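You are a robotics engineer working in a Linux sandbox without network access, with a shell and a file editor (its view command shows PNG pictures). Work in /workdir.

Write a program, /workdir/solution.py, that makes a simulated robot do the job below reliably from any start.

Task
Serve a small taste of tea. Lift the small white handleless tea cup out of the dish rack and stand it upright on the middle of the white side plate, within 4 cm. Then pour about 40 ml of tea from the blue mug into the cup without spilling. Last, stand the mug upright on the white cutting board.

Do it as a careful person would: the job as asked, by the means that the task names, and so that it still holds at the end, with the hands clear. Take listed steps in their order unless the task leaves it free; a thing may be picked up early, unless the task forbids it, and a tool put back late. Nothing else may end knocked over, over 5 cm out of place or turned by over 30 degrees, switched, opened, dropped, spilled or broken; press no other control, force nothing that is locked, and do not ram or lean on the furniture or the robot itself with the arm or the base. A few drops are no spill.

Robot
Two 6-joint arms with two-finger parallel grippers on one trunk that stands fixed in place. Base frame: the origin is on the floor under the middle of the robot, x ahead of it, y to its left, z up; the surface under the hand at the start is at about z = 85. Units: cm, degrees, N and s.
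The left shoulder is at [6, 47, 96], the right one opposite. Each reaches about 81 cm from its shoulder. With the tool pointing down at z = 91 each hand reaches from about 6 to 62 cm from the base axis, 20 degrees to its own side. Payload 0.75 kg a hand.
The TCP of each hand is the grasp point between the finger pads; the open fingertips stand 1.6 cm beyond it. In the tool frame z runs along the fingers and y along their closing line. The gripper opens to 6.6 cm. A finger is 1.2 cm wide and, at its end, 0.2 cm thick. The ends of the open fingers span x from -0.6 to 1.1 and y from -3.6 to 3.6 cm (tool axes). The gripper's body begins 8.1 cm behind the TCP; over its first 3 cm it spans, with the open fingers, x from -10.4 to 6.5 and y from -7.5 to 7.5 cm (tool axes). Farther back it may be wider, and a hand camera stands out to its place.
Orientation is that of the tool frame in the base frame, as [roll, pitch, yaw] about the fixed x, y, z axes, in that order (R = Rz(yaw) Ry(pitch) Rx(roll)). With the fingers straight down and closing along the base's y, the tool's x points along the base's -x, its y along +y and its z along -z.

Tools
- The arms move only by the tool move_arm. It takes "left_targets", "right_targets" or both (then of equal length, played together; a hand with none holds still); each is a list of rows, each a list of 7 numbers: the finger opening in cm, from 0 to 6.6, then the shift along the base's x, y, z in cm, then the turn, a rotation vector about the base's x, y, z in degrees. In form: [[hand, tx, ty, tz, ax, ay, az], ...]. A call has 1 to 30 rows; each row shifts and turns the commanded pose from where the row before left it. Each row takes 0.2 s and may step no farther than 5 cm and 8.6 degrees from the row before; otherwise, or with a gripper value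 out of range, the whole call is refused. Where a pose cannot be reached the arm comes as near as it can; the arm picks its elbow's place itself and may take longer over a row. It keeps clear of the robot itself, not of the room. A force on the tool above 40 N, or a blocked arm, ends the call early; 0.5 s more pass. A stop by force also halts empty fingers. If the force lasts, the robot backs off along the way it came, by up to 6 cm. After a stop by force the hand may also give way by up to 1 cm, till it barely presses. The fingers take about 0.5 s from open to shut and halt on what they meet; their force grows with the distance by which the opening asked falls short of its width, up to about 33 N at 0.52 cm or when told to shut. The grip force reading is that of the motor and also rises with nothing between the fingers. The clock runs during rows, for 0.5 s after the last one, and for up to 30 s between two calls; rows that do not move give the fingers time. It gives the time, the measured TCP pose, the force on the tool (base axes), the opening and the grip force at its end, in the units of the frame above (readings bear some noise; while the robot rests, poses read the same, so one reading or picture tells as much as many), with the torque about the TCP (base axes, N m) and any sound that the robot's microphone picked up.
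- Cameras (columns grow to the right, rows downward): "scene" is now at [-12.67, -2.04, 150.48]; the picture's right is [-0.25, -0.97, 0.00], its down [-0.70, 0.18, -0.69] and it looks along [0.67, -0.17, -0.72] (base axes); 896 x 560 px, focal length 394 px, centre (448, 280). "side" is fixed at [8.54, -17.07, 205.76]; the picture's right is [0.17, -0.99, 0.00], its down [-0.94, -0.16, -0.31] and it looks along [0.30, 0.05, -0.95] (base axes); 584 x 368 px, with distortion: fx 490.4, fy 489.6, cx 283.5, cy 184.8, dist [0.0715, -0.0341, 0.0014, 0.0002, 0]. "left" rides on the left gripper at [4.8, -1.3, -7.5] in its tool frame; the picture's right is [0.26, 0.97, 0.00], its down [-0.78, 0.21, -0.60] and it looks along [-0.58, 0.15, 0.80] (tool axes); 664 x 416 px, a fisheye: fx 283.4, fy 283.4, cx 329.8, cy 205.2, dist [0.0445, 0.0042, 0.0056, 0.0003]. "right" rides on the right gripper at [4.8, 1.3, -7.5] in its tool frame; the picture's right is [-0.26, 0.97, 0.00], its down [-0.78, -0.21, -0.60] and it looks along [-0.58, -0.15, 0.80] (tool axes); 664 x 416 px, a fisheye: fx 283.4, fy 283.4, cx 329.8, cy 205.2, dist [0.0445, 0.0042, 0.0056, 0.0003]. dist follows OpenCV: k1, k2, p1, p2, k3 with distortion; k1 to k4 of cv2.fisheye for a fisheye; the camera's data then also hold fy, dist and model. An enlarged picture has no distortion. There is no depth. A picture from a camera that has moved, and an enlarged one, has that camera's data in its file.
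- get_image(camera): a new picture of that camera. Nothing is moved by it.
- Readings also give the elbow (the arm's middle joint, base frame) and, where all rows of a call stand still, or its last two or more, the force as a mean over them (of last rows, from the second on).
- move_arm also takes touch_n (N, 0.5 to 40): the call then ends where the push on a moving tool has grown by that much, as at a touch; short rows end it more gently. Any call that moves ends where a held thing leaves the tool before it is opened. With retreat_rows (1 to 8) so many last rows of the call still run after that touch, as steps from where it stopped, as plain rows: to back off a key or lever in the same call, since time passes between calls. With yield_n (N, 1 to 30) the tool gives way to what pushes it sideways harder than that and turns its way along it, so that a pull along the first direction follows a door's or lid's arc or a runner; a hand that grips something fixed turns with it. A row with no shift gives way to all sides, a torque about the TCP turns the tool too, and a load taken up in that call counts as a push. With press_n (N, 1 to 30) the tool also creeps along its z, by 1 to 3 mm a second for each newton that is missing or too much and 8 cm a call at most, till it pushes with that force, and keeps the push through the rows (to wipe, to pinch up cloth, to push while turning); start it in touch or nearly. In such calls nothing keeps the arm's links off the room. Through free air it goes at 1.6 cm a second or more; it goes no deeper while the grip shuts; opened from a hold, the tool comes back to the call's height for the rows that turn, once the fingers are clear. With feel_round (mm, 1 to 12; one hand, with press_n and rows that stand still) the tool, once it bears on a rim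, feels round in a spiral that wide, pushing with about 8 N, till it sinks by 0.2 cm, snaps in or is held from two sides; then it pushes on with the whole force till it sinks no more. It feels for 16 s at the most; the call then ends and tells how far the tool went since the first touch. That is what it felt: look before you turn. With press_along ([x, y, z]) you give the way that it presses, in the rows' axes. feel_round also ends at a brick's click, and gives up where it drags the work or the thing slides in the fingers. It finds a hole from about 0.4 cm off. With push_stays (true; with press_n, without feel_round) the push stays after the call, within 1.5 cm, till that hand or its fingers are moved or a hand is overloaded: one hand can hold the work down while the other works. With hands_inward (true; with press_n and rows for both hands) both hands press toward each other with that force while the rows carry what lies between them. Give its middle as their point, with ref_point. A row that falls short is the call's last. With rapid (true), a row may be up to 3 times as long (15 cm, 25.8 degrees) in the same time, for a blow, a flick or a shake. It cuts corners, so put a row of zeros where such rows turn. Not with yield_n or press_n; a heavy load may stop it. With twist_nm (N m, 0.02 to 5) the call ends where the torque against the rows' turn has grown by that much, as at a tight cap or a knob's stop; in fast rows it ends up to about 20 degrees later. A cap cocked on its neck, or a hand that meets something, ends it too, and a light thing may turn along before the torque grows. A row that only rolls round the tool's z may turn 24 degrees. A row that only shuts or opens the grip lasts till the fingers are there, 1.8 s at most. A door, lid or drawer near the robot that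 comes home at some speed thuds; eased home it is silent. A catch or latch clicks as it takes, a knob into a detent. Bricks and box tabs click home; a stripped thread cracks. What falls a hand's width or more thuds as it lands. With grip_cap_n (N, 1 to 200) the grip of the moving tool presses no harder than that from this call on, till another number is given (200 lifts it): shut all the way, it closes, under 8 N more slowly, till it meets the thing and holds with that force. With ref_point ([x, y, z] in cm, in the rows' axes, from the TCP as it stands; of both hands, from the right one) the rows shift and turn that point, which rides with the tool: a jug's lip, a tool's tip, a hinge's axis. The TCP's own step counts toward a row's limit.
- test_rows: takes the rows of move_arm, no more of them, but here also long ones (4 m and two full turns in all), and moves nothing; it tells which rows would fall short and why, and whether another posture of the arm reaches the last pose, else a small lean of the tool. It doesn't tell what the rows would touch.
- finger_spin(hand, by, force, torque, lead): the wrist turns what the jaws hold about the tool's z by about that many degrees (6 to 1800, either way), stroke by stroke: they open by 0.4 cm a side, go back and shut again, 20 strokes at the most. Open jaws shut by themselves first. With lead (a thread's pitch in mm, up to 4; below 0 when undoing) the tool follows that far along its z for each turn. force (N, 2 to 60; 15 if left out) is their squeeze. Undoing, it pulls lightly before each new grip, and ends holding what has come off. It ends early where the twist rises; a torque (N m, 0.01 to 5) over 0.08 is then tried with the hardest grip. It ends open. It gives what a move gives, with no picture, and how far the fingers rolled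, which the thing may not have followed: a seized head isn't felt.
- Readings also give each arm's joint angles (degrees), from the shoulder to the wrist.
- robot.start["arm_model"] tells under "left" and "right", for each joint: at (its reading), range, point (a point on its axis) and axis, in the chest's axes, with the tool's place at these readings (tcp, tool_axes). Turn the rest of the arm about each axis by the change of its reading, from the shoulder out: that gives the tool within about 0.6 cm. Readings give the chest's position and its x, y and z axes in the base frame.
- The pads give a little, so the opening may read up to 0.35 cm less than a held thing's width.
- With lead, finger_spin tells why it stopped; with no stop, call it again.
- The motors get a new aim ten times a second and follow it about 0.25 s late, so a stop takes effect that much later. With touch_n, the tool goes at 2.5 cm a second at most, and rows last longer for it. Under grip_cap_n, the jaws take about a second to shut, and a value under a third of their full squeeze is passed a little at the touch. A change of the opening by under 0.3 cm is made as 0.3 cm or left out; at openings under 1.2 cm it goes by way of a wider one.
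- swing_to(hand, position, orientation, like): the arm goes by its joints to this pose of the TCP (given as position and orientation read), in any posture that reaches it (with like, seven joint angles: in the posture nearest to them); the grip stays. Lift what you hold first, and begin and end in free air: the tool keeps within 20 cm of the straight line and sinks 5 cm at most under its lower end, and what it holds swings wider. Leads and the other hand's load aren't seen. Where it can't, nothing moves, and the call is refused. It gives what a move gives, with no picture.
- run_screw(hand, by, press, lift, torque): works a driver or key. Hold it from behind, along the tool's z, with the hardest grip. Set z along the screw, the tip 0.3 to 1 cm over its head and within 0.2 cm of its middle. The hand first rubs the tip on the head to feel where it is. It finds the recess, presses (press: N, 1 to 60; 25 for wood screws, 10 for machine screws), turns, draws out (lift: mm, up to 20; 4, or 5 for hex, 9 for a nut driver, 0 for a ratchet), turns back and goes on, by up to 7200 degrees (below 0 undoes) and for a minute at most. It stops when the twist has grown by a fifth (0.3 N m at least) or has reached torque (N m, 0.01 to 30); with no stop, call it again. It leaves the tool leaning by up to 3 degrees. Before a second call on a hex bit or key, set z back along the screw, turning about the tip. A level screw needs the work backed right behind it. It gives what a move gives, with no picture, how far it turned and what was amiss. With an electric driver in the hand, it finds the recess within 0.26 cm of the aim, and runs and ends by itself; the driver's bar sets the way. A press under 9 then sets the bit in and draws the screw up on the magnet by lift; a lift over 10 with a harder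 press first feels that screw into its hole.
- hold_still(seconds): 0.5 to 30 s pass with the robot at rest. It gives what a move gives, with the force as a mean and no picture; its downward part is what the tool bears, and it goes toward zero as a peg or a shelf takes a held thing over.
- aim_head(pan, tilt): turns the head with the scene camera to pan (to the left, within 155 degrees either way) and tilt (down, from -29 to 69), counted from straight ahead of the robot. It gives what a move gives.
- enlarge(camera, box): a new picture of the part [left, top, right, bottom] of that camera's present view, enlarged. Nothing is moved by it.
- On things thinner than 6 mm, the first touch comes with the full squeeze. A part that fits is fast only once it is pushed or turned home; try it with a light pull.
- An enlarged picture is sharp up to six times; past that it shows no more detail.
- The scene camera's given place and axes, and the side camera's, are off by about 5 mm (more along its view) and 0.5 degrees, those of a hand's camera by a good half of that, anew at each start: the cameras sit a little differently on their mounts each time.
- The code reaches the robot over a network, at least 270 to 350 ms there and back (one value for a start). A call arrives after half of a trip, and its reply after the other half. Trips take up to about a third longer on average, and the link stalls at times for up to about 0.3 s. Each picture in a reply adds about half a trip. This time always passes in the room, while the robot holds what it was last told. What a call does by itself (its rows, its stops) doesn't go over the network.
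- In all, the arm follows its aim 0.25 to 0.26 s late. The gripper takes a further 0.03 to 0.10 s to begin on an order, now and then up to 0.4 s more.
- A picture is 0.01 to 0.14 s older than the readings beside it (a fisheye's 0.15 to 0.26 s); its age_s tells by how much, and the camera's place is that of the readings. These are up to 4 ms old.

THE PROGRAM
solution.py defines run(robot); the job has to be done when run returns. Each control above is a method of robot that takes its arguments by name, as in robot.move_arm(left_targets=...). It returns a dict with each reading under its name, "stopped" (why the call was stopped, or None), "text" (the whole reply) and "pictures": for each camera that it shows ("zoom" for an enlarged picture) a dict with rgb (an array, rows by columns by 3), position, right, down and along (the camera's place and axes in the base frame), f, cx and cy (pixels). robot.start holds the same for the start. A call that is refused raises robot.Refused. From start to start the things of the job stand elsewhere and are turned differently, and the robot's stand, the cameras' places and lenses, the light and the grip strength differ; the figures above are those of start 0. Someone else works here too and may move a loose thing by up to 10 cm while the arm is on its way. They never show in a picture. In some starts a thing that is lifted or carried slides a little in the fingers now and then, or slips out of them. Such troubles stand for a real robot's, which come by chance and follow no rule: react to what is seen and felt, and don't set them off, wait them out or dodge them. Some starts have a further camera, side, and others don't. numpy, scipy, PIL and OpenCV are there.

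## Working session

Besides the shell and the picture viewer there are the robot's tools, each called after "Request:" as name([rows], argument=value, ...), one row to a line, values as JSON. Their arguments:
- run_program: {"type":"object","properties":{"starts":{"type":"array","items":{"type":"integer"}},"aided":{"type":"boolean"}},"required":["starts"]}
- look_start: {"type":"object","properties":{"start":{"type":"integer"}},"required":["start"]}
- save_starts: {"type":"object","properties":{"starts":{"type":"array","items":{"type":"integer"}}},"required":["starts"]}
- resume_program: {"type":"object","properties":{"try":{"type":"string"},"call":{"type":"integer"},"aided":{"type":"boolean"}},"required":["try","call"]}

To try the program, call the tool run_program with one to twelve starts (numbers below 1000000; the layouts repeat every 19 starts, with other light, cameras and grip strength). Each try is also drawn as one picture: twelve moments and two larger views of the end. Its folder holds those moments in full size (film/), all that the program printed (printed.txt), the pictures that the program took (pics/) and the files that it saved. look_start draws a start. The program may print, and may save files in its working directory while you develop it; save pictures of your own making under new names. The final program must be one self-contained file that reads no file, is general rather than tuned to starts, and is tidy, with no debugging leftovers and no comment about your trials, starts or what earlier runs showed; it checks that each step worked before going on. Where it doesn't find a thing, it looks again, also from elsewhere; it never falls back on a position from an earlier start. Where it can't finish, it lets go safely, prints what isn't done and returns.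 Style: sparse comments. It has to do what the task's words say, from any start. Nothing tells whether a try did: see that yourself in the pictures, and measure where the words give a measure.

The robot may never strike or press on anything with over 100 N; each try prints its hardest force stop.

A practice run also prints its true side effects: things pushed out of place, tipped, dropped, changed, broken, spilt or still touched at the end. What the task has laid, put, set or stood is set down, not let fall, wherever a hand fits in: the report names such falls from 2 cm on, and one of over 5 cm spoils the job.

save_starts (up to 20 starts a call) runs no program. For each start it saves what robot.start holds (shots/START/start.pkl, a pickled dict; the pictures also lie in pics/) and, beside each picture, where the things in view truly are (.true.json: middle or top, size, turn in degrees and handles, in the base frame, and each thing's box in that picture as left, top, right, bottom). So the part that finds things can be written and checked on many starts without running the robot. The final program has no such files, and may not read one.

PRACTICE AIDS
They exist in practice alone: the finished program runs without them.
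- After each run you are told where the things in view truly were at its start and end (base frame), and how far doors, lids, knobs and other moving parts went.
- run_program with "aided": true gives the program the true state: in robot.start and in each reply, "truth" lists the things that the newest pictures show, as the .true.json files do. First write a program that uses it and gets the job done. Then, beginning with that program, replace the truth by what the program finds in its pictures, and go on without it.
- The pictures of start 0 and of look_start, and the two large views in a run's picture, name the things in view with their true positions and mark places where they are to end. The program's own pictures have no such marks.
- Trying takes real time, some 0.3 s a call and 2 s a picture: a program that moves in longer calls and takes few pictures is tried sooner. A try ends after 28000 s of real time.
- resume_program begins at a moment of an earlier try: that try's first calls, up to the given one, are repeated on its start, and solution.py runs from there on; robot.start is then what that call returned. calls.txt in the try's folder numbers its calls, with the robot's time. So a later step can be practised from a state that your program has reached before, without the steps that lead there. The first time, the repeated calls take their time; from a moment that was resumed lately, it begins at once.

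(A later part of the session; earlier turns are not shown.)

```bash
cd /workdir/runs; for s in 102 12 125 131 132 133; do echo "== $s"; grep -E "DOSE|SETBACK|STOP|held|touched|STEP" 028_start$s/log.txt | sed -E 's/held.*\] \[([^]]*)\] ([0-9.]+) depth/held [\1] \2 d/' | cut -c1-120; done
```

```text
== 102
STEP the cup on the middle of the plate
   touched [0.   0.16 0.04]
STEP the cup on the middle of the plate
   held [0.43, 0.39, 0.15] 0.32 d 1.74
   held [0.39, 0.38, 0.12] 0.32 d 1.72
   touched [ 0.15 -0.07 -0.06]
STEP the tea in the cup
   held [0.57, 0.56, 0.23] 0.53 d 1.74
   held [0.5, 0.47, 0.2] 0.49 d 1.54
   touched [ 0.06  0.05 -0.15]
STEP the tea in the cup
   held [0.47, 0.24, 0.19] 0.38 d 2.31
   held [0.53, 0.48, 0.15] 0.38 d 2.29
   held [0.51, 0.38, 0.12] 0.38 d 2.31
   held [0.54, 0.39, 0.12] 0.35 d 2.14
DOSE tea 69.7 wanted 24.8 peak 78.6 tilt 61.1 poured 25.9 total 25.9 lag -0.2
   held [0.53, 0.47, 0.12] 0.35 d 2.16
DOSE tea 43.8 wanted 12.7 peak 80.5 tilt 60.8 poured 13.3 total 39.2 lag -0.7
   held [0.47, 0.42, 0.11] 0.38 d 2.12
   held [0.56, 0.38, 0.19] 0.38 d 2.12
   touched [-0.15 -0.19  0.13]
STEP the mug on the board
   held [0.51, 0.47, 0.32] 0.38 d 2.05
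   held [0.37, 0.52, 0.29] 0.38 d 1.93
   touched [ 0.1  -0.02  0.19]
== 12
STEP the cup on the middle of the plate
   touched [-0.06  0.05  0.65]
STEP the tea in the cup
   held [0.56, 0.55, 0.53] 0.36 d 0.6
   held [0.49, 0.47, 0.31] 0.36 d 0.63
   touched [ 0.18  0.05 -0.03]
STEP the tea in the cup
   held [0.44, 0.26, 0.13] 0.5 d 2.12
   held [0.44, 0.5, 0.31] 0.36 d 1.74
   held [0.43, 0.53, 0.11] 0.36 d 1.74
   held [0.46, 0.49, 0.13] 0.36 d 1.68
DOSE tea 60.4 wanted 24.8 peak 80.4 tilt 63.0 poured 29.6 total 29.6 lag -1.0
   held [0.44, 0.51, 0.12] 0.36 d 1.66
DOSE tea 30.9 wanted 9.4 peak 81.6 tilt 63.0 poured 10.3 total 39.9 lag -1.6
   held [0.42, 0.28, 0.16] 0.36 d 1.75
   held [0.45, 0.3, 0.12] 0.36 d 1.84
   touched [ 0.13 -0.02 -0.09]
STEP the mug on the board
   held [0.31, 0.4, 0.21] 0.4 d 1.8
   held [0.53, 0.52, 0.24] 0.36 d 1.54
   touched [ 0.12 -0.14 -0.43]
== 125
STEP the cup on the middle of the plate
   touched [0.04 0.1  0.31]
STEP the cup on the middle of the plate
   held [0.5, 0.39, 0.2] 0.39 d 1.8
   held [0.46, 0.54, 0.16] 0.38 d 1.64
   touched [ 0.16 -0.03 -0.32]
STEP the tea in the cup
   held [0.47, 0.43, 0.39] 0.38 d 1.98
   held [0.43, 0.49, 0.27] 0.38 d 1.96
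   held [0.52, 0.47, 0.26] 0.36 d 2.1
DOSE tea 66.2 wanted 24.8 peak 79.3 tilt 58.6 poured 39.2 total 39.2 lag -3.1
   held [0.45, 0.43, 0.29] 0.36 d 1.95
   held [0.44, 0.48, 0.21] 0.36 d 1.93
   touched [ 0.12 -0.13 -0.14]
STEP the mug on the board
   held [0.46, 0.41, 0.19] 0.36 d 1.94
   held [0.49, 0.47, 0.22] 0.36 d 1.89
   touched [ 0.13  0.01 -0.03]
== 131
STEP the cup on the middle of the plate
   touched [-0.04  0.1   0.1 ]
STEP the cup on the middle of the plate
   held [0.62, 0.35, 0.27] 0.37 d 1.77
   held [0.41, 0.46, 0.23] 0.37 d 1.62
   touched [ 0.04 -0.01 -0.13]
STEP the tea in the cup
   held [0.54, 0.51, 0.21] 0.48 d 1.94
   held [0.54, 0.52, 0.25] 0.48 d 1.95
   touched [-0.05  0.09 -0.1 ]
STEP the tea in the cup
   held [0.47, 0.38, 0.19] 0.37 d 2.3
   held [0.44, 0.42, 0.2] 0.37 d 2.4
   held [0.33, 0.4, 0.13] 0.37 d 2.47
   held [0.44, 0.44, 0.23] 0.37 d 2.32
DOSE tea 66.2 wanted 24.8 peak 79.3 tilt 57.8 poured 24.8 total 24.8 lag 0.0
   held [0.46, 0.42, 0.18] 0.37 d 2.39
DOSE tea 41.4 wanted 13.7 peak 81.5 tilt 57.7 poured 9.2 total 34.0 lag 0.9
   held [0.42, 0.39, 0.17] 0.37 d 2.46
DOSE tea 32.2 wanted 6.0 peak 82.2 tilt 57.6 poured 5.2 total 39.2 lag 0.9
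   held [0.44, 0.29, 0.21] 0.41 d 2.66
   held [0.5, 0.47, 0.25] 0.41 d 2.27
   touched [ 0.32 -0.01  0.07]
STEP the mug on the board
   held [0.54, 0.41, 0.18] 0.44 d 1.95
   held [0.54, 0.42, 0.12] 0.44 d 1.9
   touched [ 0.13 -0.03 -0.15]
== 132
STEP the cup on the middle of the plate
   touched [-0.31  0.27  0.66]
STEP the tea in the cup
   held [0.53, 0.53, 0.27] 0.52 d 1.61
   held [0.57, 0.53, 0.19] 0.52 d 1.65
   touched [-0.04 -0.09  0.06]
STEP the tea in the cup
   held [0.5, 0.47, 0.29] 0.52 d 2.12
   held [0.53, 0.47, 0.12] 0.52 d 2.08
   held [0.48, 0.45, 0.13] 0.52 d 2.08
   held [0.51, 0.47, 0.17] 0.52 d 2.04
DOSE tea 63.9 wanted 24.8 peak 79.7 tilt 61.3 poured 15.3 total 15.3 lag 2.1
   held [0.49, 0.42, 0.15] 0.52 d 2.07
DOSE tea 48.6 wanted 22.3 peak 84.1 tilt 60.8 poured 26.8 total 42.1 lag 0.7
   held [0.53, 0.53, 0.18] 0.52 d 2.05
   held [0.47, 0.42, 0.28] 0.52 d 2.06
   touched [ 0.04 -0.07 -0.12]
STEP the mug on the board
   held [0.53, 0.51, 0.23] 0.44 d 1.48
   held [0.61, 0.57, 0.25] 0.44 d 1.51
   touched [ 0.16 -0.07 -0.38]
== 133
STEP the cup on the middle of the plate
   touched [-0.14  0.17  0.65]
STEP the tea in the cup
   held [0.45, 0.45, 0.2] 0.55 d 1.79
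   held [0.43, 0.42, 0.14] 0.55 d 1.78
   touched [-0.07  0.07 -0.08]
STEP the tea in the cup
   held [0.44, 0.29, 0.12] 0.43 d 2.4
   held [0.51, 0.47, 0.23] 0.43 d 2.31
   held [0.43, 0.49, 0.27] 0.43 d 2.3
   held [0.5, 0.46, 0.26] 0.43 d 2.25
DOSE tea 72.0 wanted 24.8 peak 78.2 tilt 60.3 poured 22.9 total 22.9 lag 0.4
   held [0.5, 0.46, 0.16] 0.39 d 2.3
DOSE tea 49.1 wanted 15.4 peak 80.6 tilt 60.8 poured 14.0 total 36.9 lag 0.4
   held [0.53, 0.49, 0.16] 0.35 d 2.27
   held [0.49, 0.47, 0.17] 0.35 d 2.37
   touched [ 0.24  0.09 -0.05]
STEP the mug on the board
   held [0.57, 0.57, 0.12] 0.55 d 1.97
   held [0.62, 0.6, 0.11] 0.51 d 1.93
   touched [ 0.13 -0.02  0.03]
```

```bash
cd /workdir/runs; for d in 02[3-8]_start*; do if [ -f $d/log.txt ]; then echo "$d $(grep DOSE $d/log.txt | sed -E 's/DOSE tea //; s/wanted/w/; s/peak/p/; s/tilt/t/; s/poured/got/; s/total [0-9.]+ //' | tr '\n' '|') mug $(grep -E '^   mug' $d/log.txt | sed -E 's/.*tea //' | awk '{printf "%s ",$1}') $(grep Done $d/printed.txt | cut -c7-18)"; fi; done
```

```text
023_start0  mug  
023_start1  mug  
023_start10  mug  
023_start15  mug  
023_start2  mug  
023_start3  mug  
023_start4  mug  
023_start5  mug  
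023_start6  mug  
023_start7  mug  
023_start8  mug  
023_start9  mug  
024_start1 62.7 w 31.2 p 81.3 t 58.0 got 26.6 lag 1.0|36.1 w 13.4 p 83.9 t 58.3 got 14.0 lag 0.8| mug 63.9 62.7 62.7 62.7 18.9 81.6  about 41 ml 
024_start11 60.4 w 31.2 p 81.8 t 58.7 got 40.6 lag -2.2| mug 67.3 60.4 60.4 60.4 16.5 90.8  about 41 ml 
024_start12 61.6 w 31.2 p 81.6 t 62.6 got 31.8 lag -0.1|29.8 w 8.2 p 82.7 t 62.7 got 9.6 lag -0.5| mug 62.7 61.6 61.6 16.5 110.5  about 41 ml 
024_start15 72.0 w 31.2 p 79.5 t 61.1 got 39.2 lag -1.7| mug 74.3 74.3 73.1 73.1 72.0 32.7 104.7  about 41 ml 
024_start34 65.0 w 31.2 p 80.9 t 60.8 got 28.8 lag 0.5|36.2 w 11.2 p 82.7 t 60.5 got 12.6 lag 0.1| mug 66.2 65.0 65.0 65.0 22.3 117.4  about 41 ml 
024_start7 61.6 w 31.2 p 81.6 t 61.4 got 28.1 lag 0.7|33.5 w 11.9 p 83.7 t 61.1 got 12.6 lag 0.5| mug 81.6 81.6 81.6 81.6 61.6 20.0 120.8  about 42 ml 
025_start0  mug 72.0  
025_start11  mug 68.5  
025_start12  mug 61.6  
025_start15  mug 74.3  
025_start20  mug 75.4  
025_start7  mug 81.6  
026_start101 60.4 w 28.0 p 81.1 t 59.6 got 26.6 lag 0.3|33.8 w 13.4 p 83.7 t 59.3 got 12.6 lag 0.5| mug 61.6 60.4 60.4 18.9 128.9  about 40 ml 
026_start102 70.8 w 28.0 p 79.1 t 61.6 got 25.9 lag 0.4|44.9 w 14.1 p 81.6 t 61.8 got 14.0 lag 0.5| mug 86.2 86.2 86.2 86.2 86.2 70.8 35.0 118.5  about 41 ml 
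026_start103 70.8 w 28.0 p 79.1 t 61.3 got 22.9 lag 1.1|47.9 w 17.1 p 82.3 t 61.1 got 18.5 lag 0.7| mug 72.0 70.8 72.0 70.8 29.2 150.9  about 42 ml 
026_start104 58.1 w 28.0 p 81.6 t 60.4 got 32.5 lag -1.0|25.6 w 7.5 p 82.6 t 60.3 got 8.9 lag -1.5| mug 75.8 75.8 75.8 58.1 17.7 122.0  about 43 ml 
026_start105 62.7 w 28.0 p 80.7 t 61.8 got 32.5 lag -1.0|30.2 w 7.5 p 81.5 t 61.3 got 8.9 lag -1.4| mug 83.9 83.9 62.7 20.0 128.9  about 41 ml 
026_start106 65.0 w 28.0 p 80.2 t 58.8 got 42.9 lag -3.3| mug 66.2 65.0 65.0 23.5 93.1  about 43 ml 
026_start107 61.6 w 28.0 p 80.9 t 62.8 got 27.3 lag 0.1|34.2 w 12.7 p 83.2 t 62.5 got 16.3 lag -0.8| mug 61.6 61.6 61.6 61.6 61.6 15.4 97.8  about 44 ml 
026_start108 72.0 w 28.0 p 78.9 t 57.5 got 38.4 lag -2.2|38.5 w 9.0 p 79.0 t 57.8 got 6.7 lag -1.5| mug 73.1 73.1 73.1 72.0 38.5 35.0 102.4  about 40 ml 
026_start109 73.1 w 28.0 p 78.6 t 59.0 got 19.2 lag 1.8|53.9 w 20.8 p 82.6 t 58.9 got 28.1 lag 0.1| mug 72.0 72.0 72.0 72.0 73.1 28.1 139.3  about 49 ml 
026_start110 60.4 w 28.0 p 81.1 t 60.0 got 31.8 lag -0.8|28.6 w 8.2 p 82.3 t 60.5 got 7.4 lag -0.6| mug 61.6 61.6 61.6 60.4 29.2 113.9  about 39 ml 
027_start122 66.2 w 24.8 p 79.3 t 61.2 got 17.7 lag 1.5|48.5 w 20.0 p 83.0 t 61.0 got 22.9 lag 0.5| mug 67.3 12.7 87.7 87.7 87.7 66.2 30.4 151.2  about 40 ml 
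027_start125  mug 66.2  
027_start127 67.3 w 24.8 p 79.1 t 57.5 got 29.6 lag -1.0|37.8 w 9.4 p 80.1 t 57.4 got 9.6 lag -1.4| mug 68.5 63.9 12.7 91.2 91.2 91.2 67.3 67.3 28.1  
028_start102 69.7 w 24.8 p 78.6 t 61.1 got 25.9 lag -0.2|43.8 w 12.7 p 80.5 t 60.8 got 13.3 lag -0.7| mug 90.1 90.1 90.1 69.7 33.9 127.0  about 38 ml 
028_start107 60.4 w 24.8 p 80.4 t 63.0 got 26.6 lag -0.4|33.8 w 12.1 p 82.3 t 63.0 got 11.8 lag -0.6| mug 61.6 61.6 61.6 60.4 22.3 101.6  about 38 ml 
028_start12 60.4 w 24.8 p 80.4 t 63.0 got 29.6 lag -1.0|30.9 w 9.4 p 81.6 t 63.0 got 10.3 lag -1.6| mug 61.6 61.6 60.4 20.0 115.5  about 40 ml 
028_start125 66.2 w 24.8 p 79.3 t 58.6 got 39.2 lag -3.1| mug 65.0 65.0 66.2 26.9 100.4  about 38 ml 
028_start127 67.3 w 24.8 p 79.1 t 58.2 got 30.3 lag -1.2|37.1 w 8.7 p 79.9 t 58.1 got 9.6 lag -1.7| mug 68.5 68.5 68.5 68.5 67.3 30.4 109.7  about 39 ml 
028_start131 66.2 w 24.8 p 79.3 t 57.8 got 24.8 lag 0.0|41.4 w 13.7 p 81.5 t 57.7 got 9.2 lag 0.9|32.2 w 6.0 p 82.2 t 57.6 got 5.2 lag 0.9| mug 68.5 67.3 67.3 66.2 29.2 128.2  about 37 ml 
028_start132 63.9 w 24.8 p 79.7 t 61.3 got 15.3 lag 2.1|48.6 w 22.3 p 84.1 t 60.8 got 26.8 lag 0.7| mug 75.0 75.0 63.9 24.6 142.0  about 42 ml 
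028_start133 72.0 w 24.8 p 78.2 t 60.3 got 22.9 lag 0.4|49.1 w 15.4 p 80.6 t 60.8 got 14.0 lag 0.4| mug 73.1 73.1 72.0 36.2 125.8  about 37 ml 
```

Request:
run_program(starts=[152,153,154,155,156,157,158,160,161,162,166,167], aided=true)

```text
start 152: the program ran to its end; ended at 740 s after 720 calls; force stops 0; side effects: tea cup tipped; tea cup was dropped, not set down; picture: runs/029_start152/film.png
truly, at the start (base frame, cm): small tea cup middle [58.0, -7.8, 93.2], turned -90.0 degrees; side plate top [35.0, 9.1, 85.6], turned 176.0 degrees; mug middle [32.2, -12.5, 89.7], turned 132.0 degrees; board top [38.1, -39.7, 86.1], turned -94.0 degrees; beaded rice bowl middle [62.1, -16.3, 123.6], turned -60.0 degrees; plastic board middle [38.1, -39.7, 85.5], turned -94.0 degrees; beaded rice bowl middle [60.3, -17.8, 92.8], turned -90.0 degrees; dish rack middle [63.0, -4.3, 106.0], turned -90.0 degrees
truly, at the end (base frame, cm): small tea cup middle [50.3, 5.2, 87.9], turned -6.0 degrees; side plate top [35.0, 9.1, 85.6], turned 176.0 degrees; mug middle [32.2, -12.5, 89.7], turned 132.0 degrees; board top [38.1, -39.7, 86.1], turned -94.0 degrees; plastic board middle [38.1, -39.7, 85.5], turned -94.0 degrees
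truly, parts that move: rice cooker heat dial turns from 210 (shut) to 0 (open) degrees: 210 at the start, 210 to 210 on the way, 210 at the end
Setback: the right arm stopped in row 16 (right hand): the held thing left the tool; the commanded pose is now the measured one
Setback: the cup is not in the hand
Setback: not found: cup
Setback: not found: cup
Setback: not found: cup
Setback: not found: cup
Setback: not found: cup
Setback: not found: cup
Setback: not found: cup
Setback: not found: cup
Setback: not found: cup
Setback: not found: cup
Setback: not found: cup
Setback: not found: cup
Setback: not found: cup
Setback: not found: cup
Setback: not found: cup
Setback: not found: cup
Setback: not found: cup
Setback: not found: cup
Not done: the cup on the middle of the plate, the tea in the cup, the mug on the board

start 153: the program ran to its end; ended at 332 s after 201 calls; force stops 0; side effects: none; picture: runs/029_start153/film.png
truly, at the start (base frame, cm): small tea cup middle [58.0, -2.8, 93.2], turned -90.0 degrees; side plate top [37.9, 15.4, 85.6], turned 179.0 degrees; mug middle [38.6, -3.5, 89.7], turned 166.0 degrees; board top [37.0, -31.0, 86.1], turned -90.0 degrees; beaded rice bowl middle [62.1, -11.3, 123.6], turned -60.0 degrees; plastic board middle [37.0, -31.0, 85.5], turned -90.0 degrees; dish rack middle [63.0, 0.7, 106.0], turned -90.0 degrees; beaded rice bowl middle [60.3, -12.8, 92.8], turned -90.0 degrees; cream soup bowl middle [60.2, 6.5, 97.8], turned -90.0 degrees; side plate middle [37.9, 15.4, 86.0], turned 179.0 degrees; cream soup bowl middle [60.2, 6.4, 96.4], turned -90.0 degrees
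truly, at the end (base frame, cm): small tea cup middle [38.3, 13.4, 89.1], turned -41.0 degrees; side plate top [37.9, 15.4, 85.6], turned 179.0 degrees; mug middle [34.9, -28.7, 90.8], turned 156.0 degrees; board top [37.0, -31.0, 86.1], turned -90.0 degrees; plastic board middle [37.0, -31.0, 85.5], turned -90.0 degrees; scrubbing brush middle [63.0, -52.7, 89.2], turned -90.0 degrees
truly, parts that move: rice cooker heat dial turns from 210 (shut) to 0 (open) degrees: 210 at the start, 210 to 210 on the way, 210 at the end
Done: about 41 ml in the cup.

start 154: the program ran to its end; ended at 329 s after 192 calls; force stops 0; side effects: none; picture: runs/029_start154/film.png
truly, at the start (base frame, cm): small tea cup middle [58.0, -7.8, 93.2], turned -90.0 degrees; side plate top [37.8, 11.8, 85.6], turned 86.0 degrees; mug middle [40.0, -22.4, 89.7], turned 88.0 degrees; board top [40.5, -45.6, 86.1], turned 4.0 degrees; beaded rice bowl middle [62.1, -16.3, 123.6], turned -60.0 degrees; plastic board middle [40.5, -45.6, 85.5], turned 4.0 degrees; beaded rice bowl middle [60.3, -17.8, 92.8], turned -90.0 degrees; dish rack middle [63.0, -4.3, 106.0], turned -90.0 degrees
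truly, at the end (base frame, cm): small tea cup middle [36.8, 11.6, 89.1], turned -48.0 degrees; side plate top [37.8, 11.8, 85.6], turned 86.0 degrees; mug middle [39.9, -45.3, 90.8], turned 115.0 degrees; board top [40.5, -45.6, 86.1], turned 4.0 degrees; plastic board middle [40.5, -45.6, 85.5], turned 4.0 degrees
truly, parts that move: rice cooker heat dial turns from 210 (shut) to 0 (open) degrees: 210 at the start, 210 to 210 on the way, 210 at the end
Done: about 41 ml in the cup.

start 155: the program ran to its end; ended at 321 s after 195 calls; force stops 0; side effects: none; picture: runs/029_start155/film.png
truly, at the start (base frame, cm): small tea cup middle [58.0, -7.8, 93.2], turned -90.0 degrees; side plate top [36.0, 11.3, 85.6], turned 24.0 degrees; mug middle [44.3, -10.0, 89.7], turned 76.0 degrees; board top [41.6, -43.6, 86.1], turned -82.0 degrees; beaded rice bowl middle [62.1, -16.3, 123.6], turned -60.0 degrees; dish rack middle [63.0, -4.3, 106.0], turned -90.0 degrees; plastic board middle [41.6, -43.6, 85.5], turned -82.0 degrees; beaded rice bowl middle [60.3, -17.8, 92.8], turned -90.0 degrees; cream soup bowl middle [60.2, 1.5, 97.8], turned -90.0 degrees
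truly, at the end (base frame, cm): small tea cup middle [36.1, 10.1, 89.1], turned -48.0 degrees; side plate top [36.0, 11.3, 85.6], turned 24.0 degrees; mug middle [41.8, -45.4, 90.8], turned -67.0 degrees; board top [41.6, -43.6, 86.1], turned -82.0 degrees; plastic board middle [41.6, -43.6, 85.5], turned -82.0 degrees
truly, parts that move: rice cooker heat dial turns from 210 (shut) to 0 (open) degrees: 210 at the start, 210 to 210 on the way, 210 at the end
Done: about 38 ml in the cup.

start 156: the program ran to its end; ended at 429 s after 273 calls; force stops 0; side effects: none; picture: runs/029_start156/film.png
truly, at the start (base frame, cm): small tea cup middle [58.0, -2.8, 93.2], turned -90.0 degrees; side plate top [35.9, 23.6, 85.6], turned 71.0 degrees; mug middle [33.6, -1.6, 89.7], turned -42.0 degrees; board top [40.5, -36.7, 86.1], turned -3.0 degrees; side plate middle [35.9, 23.6, 86.0], turned 71.0 degrees; beaded rice bowl middle [62.1, -11.3, 123.6], turned -60.0 degrees; dish rack middle [63.0, 0.7, 106.0], turned -90.0 degrees; cream soup bowl middle [60.2, 6.5, 97.8], turned -90.0 degrees; cream soup bowl middle [60.2, 6.4, 96.4], turned -90.0 degrees; cream soup bowl middle [60.2, 6.5, 95.1], turned -90.0 degrees; cream soup bowl middle [60.3, 6.5, 93.7], turned -90.0 degrees; cream soup bowl middle [60.3, 6.5, 92.4], turned -90.0 degrees; beaded rice bowl middle [60.3, -12.8, 92.8], turned -90.0 degrees; plastic board middle [40.5, -36.7, 85.5], turned -3.0 degrees
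truly, at the end (base frame, cm): small tea cup middle [34.9, 25.1, 89.1], turned 5.0 degrees; side plate top [35.9, 23.6, 85.6], turned 72.0 degrees; mug middle [41.8, -36.1, 90.8], turned 80.0 degrees; board top [40.5, -36.7, 86.1], turned -3.0 degrees; plastic board middle [40.5, -36.7, 85.5], turned -3.0 degrees; side plate middle [35.9, 23.6, 86.0], turned 72.0 degrees; scrubbing brush middle [63.0, -52.7, 89.2], turned -90.0 degrees
truly, parts that move: rice cooker heat dial turns from 210 (shut) to 0 (open) degrees: 210 at the start, 210 to 210 on the way, 210 at the end
Setback: the lip would not line up with the cup
Done: about 37 ml in the cup.

start 157: the program ran to its end; ended at 340 s after 208 calls; force stops 0; side effects: none; picture: runs/029_start157/film.png
truly, at the start (base frame, cm): small tea cup middle [58.0, -2.8, 93.2], turned -90.0 degrees; side plate top [34.7, 20.8, 85.6], turned 79.0 degrees; mug middle [36.2, -3.8, 89.7], turned -47.0 degrees; board top [38.0, -40.1, 86.1], turned -108.0 degrees; beaded rice bowl middle [62.1, -11.3, 123.6], turned -60.0 degrees; plastic board middle [38.0, -40.1, 85.5], turned -108.0 degrees; beaded rice bowl middle [60.3, -12.8, 92.8], turned -90.0 degrees; dish rack middle [63.0, 0.8, 106.0], turned -90.0 degrees; side plate middle [34.7, 20.8, 86.0], turned 79.0 degrees; cream soup bowl middle [60.2, 6.5, 97.8], turned -90.0 degrees
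truly, at the end (base frame, cm): small tea cup middle [34.6, 21.1, 89.1], turned -69.0 degrees; side plate top [34.7, 20.8, 85.6], turned 79.0 degrees; mug middle [39.0, -39.1, 90.8], turned 21.0 degrees; board top [38.0, -40.1, 86.1], turned -108.0 degrees; plastic board middle [38.0, -40.1, 85.5], turned -108.0 degrees; side plate middle [34.7, 20.8, 86.0], turned 79.0 degrees; scrubbing brush middle [63.0, -52.7, 89.2], turned -90.0 degrees
truly, parts that move: rice cooker heat dial turns from 210 (shut) to 0 (open) degrees: 210 at the start, 210 to 210 on the way, 210 at the end; left store cupboard door turns from 0 (shut) to 108 (open) degrees: 0 at the start, 0 to 0 on the way, 0 at the end
Done: about 41 ml in the cup.

start 158: the program ran to its end; ended at 319 s after 189 calls; force stops 0; side effects: none; picture: runs/029_start158/film.png
truly, at the start (base frame, cm): small tea cup middle [58.0, -2.8, 93.2], turned -90.0 degrees; side plate top [35.9, 15.2, 85.6], turned 17.0 degrees; mug middle [41.8, -7.1, 89.7], turned -91.0 degrees; board top [41.0, -42.2, 86.1], turned 105.0 degrees; beaded rice bowl middle [62.1, -11.3, 123.6], turned -60.0 degrees; dish rack middle [63.0, 0.8, 106.0], turned -90.0 degrees; beaded rice bowl middle [60.3, -12.8, 92.8], turned -90.0 degrees; plastic board middle [41.0, -42.2, 85.5], turned 105.0 degrees; cream soup bowl middle [60.2, 6.5, 97.8], turned -90.0 degrees; cream soup bowl middle [60.2, 6.4, 96.4], turned -90.0 degrees
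truly, at the end (base frame, cm): small tea cup middle [35.8, 14.4, 89.1], turned -44.0 degrees; side plate top [35.9, 15.2, 85.6], turned 17.0 degrees; mug middle [40.7, -40.7, 90.8], turned 117.0 degrees; board top [41.0, -42.2, 86.1], turned 105.0 degrees; plastic board middle [41.0, -42.2, 85.5], turned 105.0 degrees; side plate middle [35.9, 15.2, 86.0], turned 17.0 degrees; scrubbing brush middle [63.0, -52.7, 89.2], turned -90.0 degrees
truly, parts that move: rice cooker heat dial turns from 210 (shut) to 0 (open) degrees: 210 at the start, 210 to 210 on the way, 210 at the end
Done: about 41 ml in the cup.

start 160: the program ran to its end; ended at 345 s after 210 calls; force stops 0; side effects: none; picture: runs/029_start160/film.png
truly, at the start (base frame, cm): small tea cup middle [58.0, -2.8, 93.2], turned -90.0 degrees; side plate top [34.7, 23.2, 85.6], turned 101.0 degrees; mug middle [38.7, -3.8, 89.7], turned -122.0 degrees; board top [47.4, -39.8, 86.1], turned 87.0 degrees; beaded rice bowl middle [62.1, -11.3, 123.6], turned -60.0 degrees; side plate middle [34.7, 23.2, 86.0], turned 101.0 degrees; dish rack middle [63.0, 0.7, 106.0], turned -90.0 degrees; beaded rice bowl middle [60.3, -12.8, 92.8], turned -90.0 degrees; cream soup bowl middle [60.2, 6.5, 97.8], turned -90.0 degrees; cream soup bowl middle [60.2, 6.4, 96.4], turned -90.0 degrees
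truly, at the end (base frame, cm): small tea cup middle [34.4, 23.6, 89.1], turned -28.0 degrees; side plate top [34.7, 23.2, 85.6], turned 101.0 degrees; mug middle [46.6, -41.4, 90.8], turned -98.0 degrees; board top [47.4, -39.8, 86.1], turned 87.0 degrees; plastic board middle [47.4, -39.8, 85.5], turned 87.0 degrees; side plate middle [34.7, 23.2, 86.0], turned 101.0 degrees; scrubbing brush middle [63.0, -52.7, 89.2], turned -90.0 degrees
truly, parts that move: rice cooker heat dial turns from 210 (shut) to 0 (open) degrees: 210 at the start, 210 to 210 on the way, 210 at the end
Done: about 38 ml in the cup.

start 161: the program ran to its end; ended at 537 s after 307 calls; force stops 0; side effects: none; picture: runs/029_start161/film.png
truly, at the start (base frame, cm): small tea cup middle [58.0, -2.8, 93.2], turned -90.0 degrees; side plate top [38.8, 16.0, 85.6], turned 11.0 degrees; mug middle [40.8, -16.1, 89.7], turned -166.0 degrees; board top [39.5, -40.9, 86.1], turned 33.0 degrees; beaded rice bowl middle [62.1, -11.3, 123.6], turned -60.0 degrees; plastic board middle [39.5, -40.9, 85.5], turned 33.0 degrees; beaded rice bowl middle [60.3, -12.8, 92.8], turned -90.0 degrees; dish rack middle [63.0, 0.8, 106.0], turned -90.0 degrees
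truly, at the end (base frame, cm): small tea cup middle [38.0, 15.2, 89.1], turned -48.0 degrees; side plate top [38.8, 16.0, 85.6], turned 11.0 degrees; mug middle [39.0, -39.1, 90.8], turned 115.0 degrees; board top [39.5, -40.9, 86.1], turned 33.0 degrees; plastic board middle [39.5, -40.9, 85.5], turned 33.0 degrees; side plate middle [38.8, 16.0, 86.0], turned 11.0 degrees; scrubbing brush middle [63.0, -52.7, 89.2], turned -90.0 degrees
truly, parts that move: rice cooker heat dial turns from 210 (shut) to 0 (open) degrees: 210 at the start, 210 to 210 on the way, 210 at the end; left store cupboard door turns from 0 (shut) to 108 (open) degrees: 0 at the start, 0 to 0 on the way, 0 at the end
Setback: the cup is not where it was
Setback: the mug has slid in the fingers
Done: about 38 ml in the cup.

start 162: the program ran to its end; ended at 314 s after 186 calls; force stops 0; side effects: none; picture: runs/029_start162/film.png
truly, at the start (base frame, cm): small tea cup middle [58.0, -2.8, 93.2], turned -90.0 degrees; side plate top [36.8, 13.7, 85.6], turned -179.0 degrees; mug middle [45.3, -9.8, 89.7], turned 76.0 degrees; board top [41.8, -41.4, 86.1], turned -114.0 degrees; beaded rice bowl middle [62.1, -11.3, 123.6], turned -60.0 degrees; dish rack middle [63.0, 0.8, 106.0], turned -90.0 degrees; beaded rice bowl middle [60.3, -12.8, 92.8], turned -90.0 degrees; plastic board middle [41.8, -41.4, 85.5], turned -114.0 degrees; cream soup bowl middle [60.2, 6.5, 97.8], turned -90.0 degrees; cream soup bowl middle [60.2, 6.4, 96.4], turned -90.0 degrees
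truly, at the end (base frame, cm): small tea cup middle [37.0, 12.8, 89.1], turned -54.0 degrees; side plate top [36.8, 13.7, 85.6], turned -179.0 degrees; mug middle [42.7, -42.6, 90.8], turned -25.0 degrees; board top [41.8, -41.4, 86.1], turned -114.0 degrees; plastic board middle [41.8, -41.4, 85.5], turned -114.0 degrees; scrubbing brush middle [63.0, -52.7, 89.2], turned -90.0 degrees
truly, parts that move: rice cooker heat dial turns from 210 (shut) to 0 (open) degrees: 210 at the start, 210 to 210 on the way, 210 at the end
Done: about 39 ml in the cup.

start 166: the program ran to its end; ended at 695 s after 469 calls; force stops 0; side effects: tea mug tipped; spilled 14 ml or g; tea mug is still touched; tea mug was dropped, not set down; something was spilt; picture: runs/029_start166/film.png
truly, at the start (base frame, cm): small tea cup middle [58.0, -7.8, 93.2], turned -90.0 degrees; side plate top [37.2, 18.1, 85.6], turned -109.0 degrees; mug middle [31.5, -18.2, 89.7], turned 151.0 degrees; board top [40.7, -46.9, 86.1], turned -40.0 degrees; beaded rice bowl middle [62.1, -16.3, 123.6], turned -60.0 degrees; plastic board middle [40.7, -46.9, 85.5], turned -40.0 degrees; beaded rice bowl middle [60.3, -17.8, 92.8], turned -90.0 degrees; dish rack middle [63.0, -4.3, 106.0], turned -90.0 degrees; side plate middle [37.2, 18.1, 86.0], turned -109.0 degrees
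truly, at the end (base frame, cm): small tea cup middle [36.9, 17.5, 89.1], turned -58.0 degrees; side plate top [37.2, 18.1, 85.6], turned -109.0 degrees; mug middle [20.8, 7.0, 84.8], turned -104.0 degrees; board top [40.7, -46.9, 86.1], turned -40.0 degrees; plastic board middle [40.7, -46.9, 85.5], turned -40.0 degrees; side plate middle [37.2, 18.1, 86.0], turned -109.0 degrees
truly, parts that move: rice cooker heat dial turns from 210 (shut) to 0 (open) degrees: 210 at the start, 210 to 210 on the way, 210 at the end; left store cupboard door turns from 0 (shut) to 108 (open) degrees: 0 at the start, 0 to 0 on the way, 0 at the end
Setback: the mug has slid in the fingers
Setback: the left arm stopped in row 2 (left hand): the held thing left the tool; the commanded pose is now the measured one
Setback: the mug is not in the hand
Setback: the left arm stopped in row 2 (left hand): the held thing left the tool; the commanded pose is now the measured one
Setback: the mug is not in the hand
Setback: not found: mug
Setback: not found: mug
Setback: not found: mug
Setback: not found: mug
Setback: not found: mug
Setback: not found: mug
Setback: not found: mug
Setback: not found: mug
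Setback: not found: mug
Setback: not found: mug
Setback: not found: mug
Setback: not found: mug
Setback: not found: mug
Not done: the tea in the cup, the mug on the board

start 167: the program ran to its end; ended at 393 s after 231 calls; force stops 0; side effects: none; picture: runs/029_start167/film.png
truly, at the start (base frame, cm): small tea cup middle [58.0, 2.2, 93.2], turned -90.0 degrees; side plate top [36.7, 22.1, 85.6], turned 9.0 degrees; mug middle [39.5, -6.3, 89.7], turned 179.0 degrees; board top [39.8, -36.2, 86.1], turned 37.0 degrees; beaded rice bowl middle [62.1, -6.3, 123.6], turned -60.0 degrees; side plate middle [36.7, 22.1, 86.0], turned 9.0 degrees; plastic board middle [39.8, -36.2, 85.5], turned 37.0 degrees; beaded rice bowl middle [60.3, -7.8, 92.8], turned -90.0 degrees; dish rack middle [63.0, 5.8, 106.0], turned -90.0 degrees
truly, at the end (base frame, cm): small tea cup middle [36.2, 21.6, 89.1], turned -44.0 degrees; side plate top [36.7, 22.1, 85.6], turned 9.0 degrees; mug middle [39.7, -38.3, 90.8], turned -97.0 degrees; board top [39.8, -36.2, 86.1], turned 37.0 degrees; plastic board middle [39.8, -36.2, 85.5], turned 37.0 degrees; side plate middle [36.7, 22.1, 86.0], turned 9.0 degrees; scrubbing brush middle [63.0, -47.7, 89.2], turned -90.0 degrees
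truly, parts that move: rice cooker heat dial turns from 210 (shut) to 0 (open) degrees: 210 at the start, 210 to 210 on the way, 210 at the end
Done: about 42 ml in the cup.
```

```bash
cd /workdir/runs; sed -n 1,32p 029_start152/log.txt | cut -c1-200; sed -n 10,20p 029_start152/calls.txt; echo; echo ==166; awk '/STEP the tea/{f=1} f' 029_start166/log.txt | grep -vE "^   (plate|board|rack|sunk)" | head -75 | cut -c1-200
```

```text
left at [ 25.29  48.41 111.94] miss [-0.31  0.09  0.06] corr 0 q [  4 -30 106   0 104   4] gap 6.59 t 1.5
right at [ 25.04 -48.49 112.06] miss [-0.06 -0.01 -0.06] corr 0 q [ -4 -30 107   0 104  -4] gap 6.59 t 4.0
   plate 1.0 [34.25  9.   87.  ]@0
   board 0.97 [ 37.5 -39.5  86.1]@85
   rack 0.95 [50.75 -4.75 85.  ]@0
   examine mug [ 33.  -13.5  94.5] [ 33.03 -13.65  94.56] 0.93
   mug [ 33.07 -13.67  94.5 ]@132 tea 65.0 True
   cup search 0.81 [57.35 -7.65 96.7 ]
   examine cup [57.35 -7.65 96.7 ] [57.86 -7.71 96.26] 0.91
STEP the cup on the middle of the plate
right at [ 54.55 -10.19 100.65] miss [-0.23 -0.14  0.55] corr 0 q [36 25 74  6 39 -9] gap 6.59 t 12.9
   sight cup [ 0.7   0.43 -0.17] [-0.84  0.91 57.29] 0.92
   offset [ 0.63  0.49 -0.18]
right at [55.71 -6.17 98.99] miss [0.18 0.07 0.03] corr 0 q [39 33 65  3 40 -5] gap 2.9 t 15.6
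right at [56.76 -5.14 95.66] miss [ 0.02 -0.16 -0.44] corr 0 q [39 37 64  4 37 -6] gap 2.9 t 19.1
   gap 1.07 [-0.11  0.2   0.24]
right at [ 56.08  -5.55 103.06] miss [-0.08 -0.15 -0.  ] corr 1 q [39 34 55  3 49 -4] gap 0.71 t 29.9
   TRUE lifted [(' cup', [58.0, -8.0, 101.2], -83.0, 9, 97.0), ('mug', [32.2, -12.5, 89.7], 132.0, 0, 85.0)]
STOP stopped in row 16 (right hand): the held thing left the tool; the commanded pose is now the measured one [ 45.09  -5.72 104.42] 49.3
SETBACK the right arm stopped in row 16 (right hand): the held thing left the tool; the commanded pose is now the measured one
SETBACK in let_go the cup is not in the hand
right at [ 24.79 -48.63 111.76] miss [0.19 0.13 0.24] corr 0 q [ -5 -31 108   0 104  -5] gap 0.0 t 38.8
   plate 1.0 [34.25  9.   87.  ]@0
   board 0.97 [ 37.5 -39.5  86.1]@85
   rack 0.96 [50.75 -4.75 85.  ]@0
   examine mug [ 33.  -13.5  94.5] [ 33.03 -13.65  94.56] 0.93
   mug [ 33.07 -13.67  94.5 ]@132 tea 65.0 True
   examine cup [57.29 -7.66 96.7 ] [56.12 -9.38 95.33] 0.2
   cup search 0.25 [55.75  8.85 96.7 ]
   cup search 0.25 [48.3 28.2 92.3]
   cup search 0.37 [ 33.5 -13.5  92.3]
   cup search 0.21 [ 26.2 -45.8  92.3]
10 15.6 s move_arm
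11 17.9 s move_arm
12 19.1 s move_arm
13 25.4 s move_arm
14 28.5 s move_arm
15 29.9 s move_arm
16 30.3 s get_image
17 34.9 s move_arm
18 38.8 s move_arm
19 40.2 s aim_head
20 40.6 s get_image

==166
STEP the tea in the cup
pour plan inf None
transfer [(inf, None), (21.4, mug(104,-1,0,1.7))]
right at [ 32.71 -22.9   99.58] miss [-0.16 -0.21 -0.1 ] corr 0 q [ 42   1 101   0  77  56] gap 6.59 t 152.3
   sight mug [0.28 1.25 0.75] [ 1.33 -4.12 57.14] 0.72
   offset [0.39 0.93 0.42]
right at [ 31.92 -22.14  97.63] miss [-0.09  0.1  -0.01] corr 0 q [ 44   2 104   0  74  58] gap 2.92 t 154.5
right at [ 31.73 -21.96  93.2 ] miss [ 0.1  -0.08  0.02] corr 0 q [ 44   5 109   0  66  58] gap 2.92 t 157.1
   gap 0.54 [-0.11  0.05 -0.08]
right at [ 31.81 -22.04  97.55] miss [-0.09  0.05  0.29] corr 1 q [ 44   2 104   0  74  59] gap 0.5 t 162.8
   held [0.49 0.35 2.03] [  7.79   2.19 -56.73] [0.42, 0.61, 0.57] 0.5 depth -0.33
   touched [ 0.11 -0.01  0.49]
right at [ 30.68 -21.45 100.19] miss [0.18 0.05 0.82] corr 0 q [45  2 99  1 82 59] gap 2.92 t 182.0
SETBACK the mug has slid in the fingers
right at [ 24.85 -48.59 111.89] miss [0.14 0.08 0.11] corr 0 q [ -4 -31 107   0 104  -4] gap 2.92 t 185.1
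   examine mug [ 33.  -20.   94.5] [ 33.28 -20.11  94.23] 0.91
   mug [ 33.06 -20.01  94.5 ]@148 tea 70.8 True
   examine cup [35.92 16.73 92.6 ] [36.55 16.97 91.84] 0.82
STEP the tea in the cup
pour plan inf None
transfer [(inf, None), (21.4, mug(82,-1,0,1.7))]
right at [ 31.18 -21.71  99.57] miss [-0.08 -0.17 -0.35] corr 0 q [ 45   0 102   0  77  85] gap 6.59 t 195.8
   sight mug [0.36 1.23 0.62] [ 1.51 -2.94 57.2 ] 0.8
   offset [0.48 1.   0.54]
right at [ 31.13 -21.73  97.77] miss [ 0.06 -0.07 -0.03] corr 0 q [ 45   1 104   0  74  85] gap 2.92 t 197.9
right at [ 31.32 -21.82  93.26] miss [-0.13  0.02  0.08] corr 0 q [ 45   5 109   0  66  85] gap 2.92 t 200.6
   gap 0.54 [ 0.19 -0.1  -0.11]
right at [ 31.42 -21.88  97.95] miss [-0.04 -0.02 -0.02] corr 1 q [ 45   2 104   0  75  85] gap 0.5 t 206.4
   held [ 0.37  0.41 -0.08] [ -2.42   1.19 -57.24] [0.53, 0.5, 0.17] 0.5 depth 1.78
carry mug(82,-1,0,1.8) 21.4 [29.92  0.   94.5 ]@192
right at [30.72 -2.61 98.07] miss [-0.07 -0.03 -0.11] corr 0 q [61 31 60  0 88 57] gap 0.5 t 212.1
   held [0.45 0.42 0.07] [ -2.03   2.49 -57.21] [0.5, 0.45, 0.24] 0.5 depth 1.7
   TRUE over [(' cup', [36.9, 17.5, 89.1], -58.0, 0, 85.6), ('mug', [28.8, 0.0, 94.3], -161.0, 4, 89.2)]
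   touched [ 0.09  0.07 -0.17]
right at [30.23 -2.84 97.25] miss [0.24 0.31 1.4 ] corr 0 q [61 33 59  0 91 57] gap 2.84 t 243.9
right at [ 24.91 -48.68 112.04] miss [ 0.08  0.17 -0.04] corr 0 q [ -5 -31 107   0 104  -5] gap 2.84 t 248.6
   examine mug [29.5  0.5 94.5] [29.99  0.21 94.06] 0.93
   mug [29.66  0.2  94.5 ]@-160 tea 69.7 True
   examine cup [35.92 16.74 92.6 ] [36.56 16.97 91.83] 0.82
STEP the tea in the cup
pour plan 0.5 mug(-60,-1,0,2.2)
left at [27.66  3.05 99.51] miss [-0.13  0.06 -0.51] corr 0 q [-64  27  65   0  88  66] gap 6.55 t 258.6
   sight mug [0.59 1.42 0.67] [ 0.27  0.01 57.3 ] 0.78
   offset [0.61 1.42 0.68]
left at [27.49  3.95 97.36] miss [-0.01  0.02  0.02] corr 1 q [-63  25  71   0  84  67] gap 2.84 t 262.2
left at [27.55  4.05 93.07] miss [-0.07 -0.08 -0.09] corr 0 q [-63  27  77   0  76  67] gap 2.84 t 264.7
   gap 0.43 [0.22 0.07 0.05]
STOP stopped in row 2 (left hand): the held thing left the tool; the commanded pose is now the measured one [27.7   4.02 98.3 ] 53.0
SETBACK the left arm stopped in row 2 (left hand): the held thing left the tool; the commanded pose is now the measured one
SETBACK in let_go the mug is not in the hand
left at [ 24.88  48.71 111.73] miss [ 0.11 -0.22  0.27] corr 0 q [  6 -31 107   0 104   5] gap 0.0 t 276.4
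   examine mug [29.   2.5 94.5] [29.13  2.72 94.01] 0.93
   mug [28.77  2.69 94.5 ]@-156 tea 69.7 True
   examine cup [35.92 16.74 92.6 ] [36.55 16.97 91.84] 0.82
STEP the tea in the cup
pour plan 0.5 mug(-60,-1,0,2.2)
left at [26.51  5.98 98.94] miss [-0.08  0.28  0.04] corr 0 q [-63  20  76   0  84  63] gap 6.55 t 285.5
   sight mug [0.51 1.43 0.66] [ 0.15  0.06 57.3 ] 0.76
   offset [0.52 1.44 0.66]
left at [26.3   6.25 97.21] miss [0.04 0.03 0.15] corr 0 q [-64  20  79   0  81  63] gap 2.84 t 287.8
left at [26.23  6.25 93.09] miss [ 0.11  0.03 -0.13] corr 0 q [-64  22  85   0  73  63] gap 2.84 t 290.3
   gap 0.36 [-0.06  0.    0.06]
STOP stopped in row 2 (left hand): the held thing left the tool; the commanded pose is now the measured one [26.27  6.28 98.37] 50.5
SETBACK the left arm stopped in row 2 (left hand): the held thing left the tool; the commanded pose is now the measured one
SETBACK in let_go the mug is not in the hand
left at [ 25.02  48.71 111.76] miss [-0.03 -0.22  0.24] corr 0 q [  6 -30 107   0 103   6] gap 0.0 t 301.7
   examine mug [25.   8.5 94.5] [24.84  9.61 94.58] 0.05
   examine mug [25.   8.5 94.5] [25.4   6.86 94.49] 0.05
   examine cup [35.92 16.74 92.6 ] [36.57 16.97 91.83] 0.83
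   examine mug [25.   7.5 94.5] [25.09  6.55 94.38] 0.05
   examine mug [25.   7.5 94.5] [25.06  6.59 94.37] 0.05
   examine mug [25.   8.5 94.5] [25.35  7.48 94.62] 0.06
   examine mug [25.   8.5 94.5] [24.75 10.25 94.53] 0.04
left at [ 24.    16.86 117.95] miss [-0.01  0.13  0.05] corr 0 q [-59   3  62   0 114 -60] gap 0.0 t 317.1
   examine mug [25.   7.5 94.5] [24.7   8.26 94.25] 0.02
```

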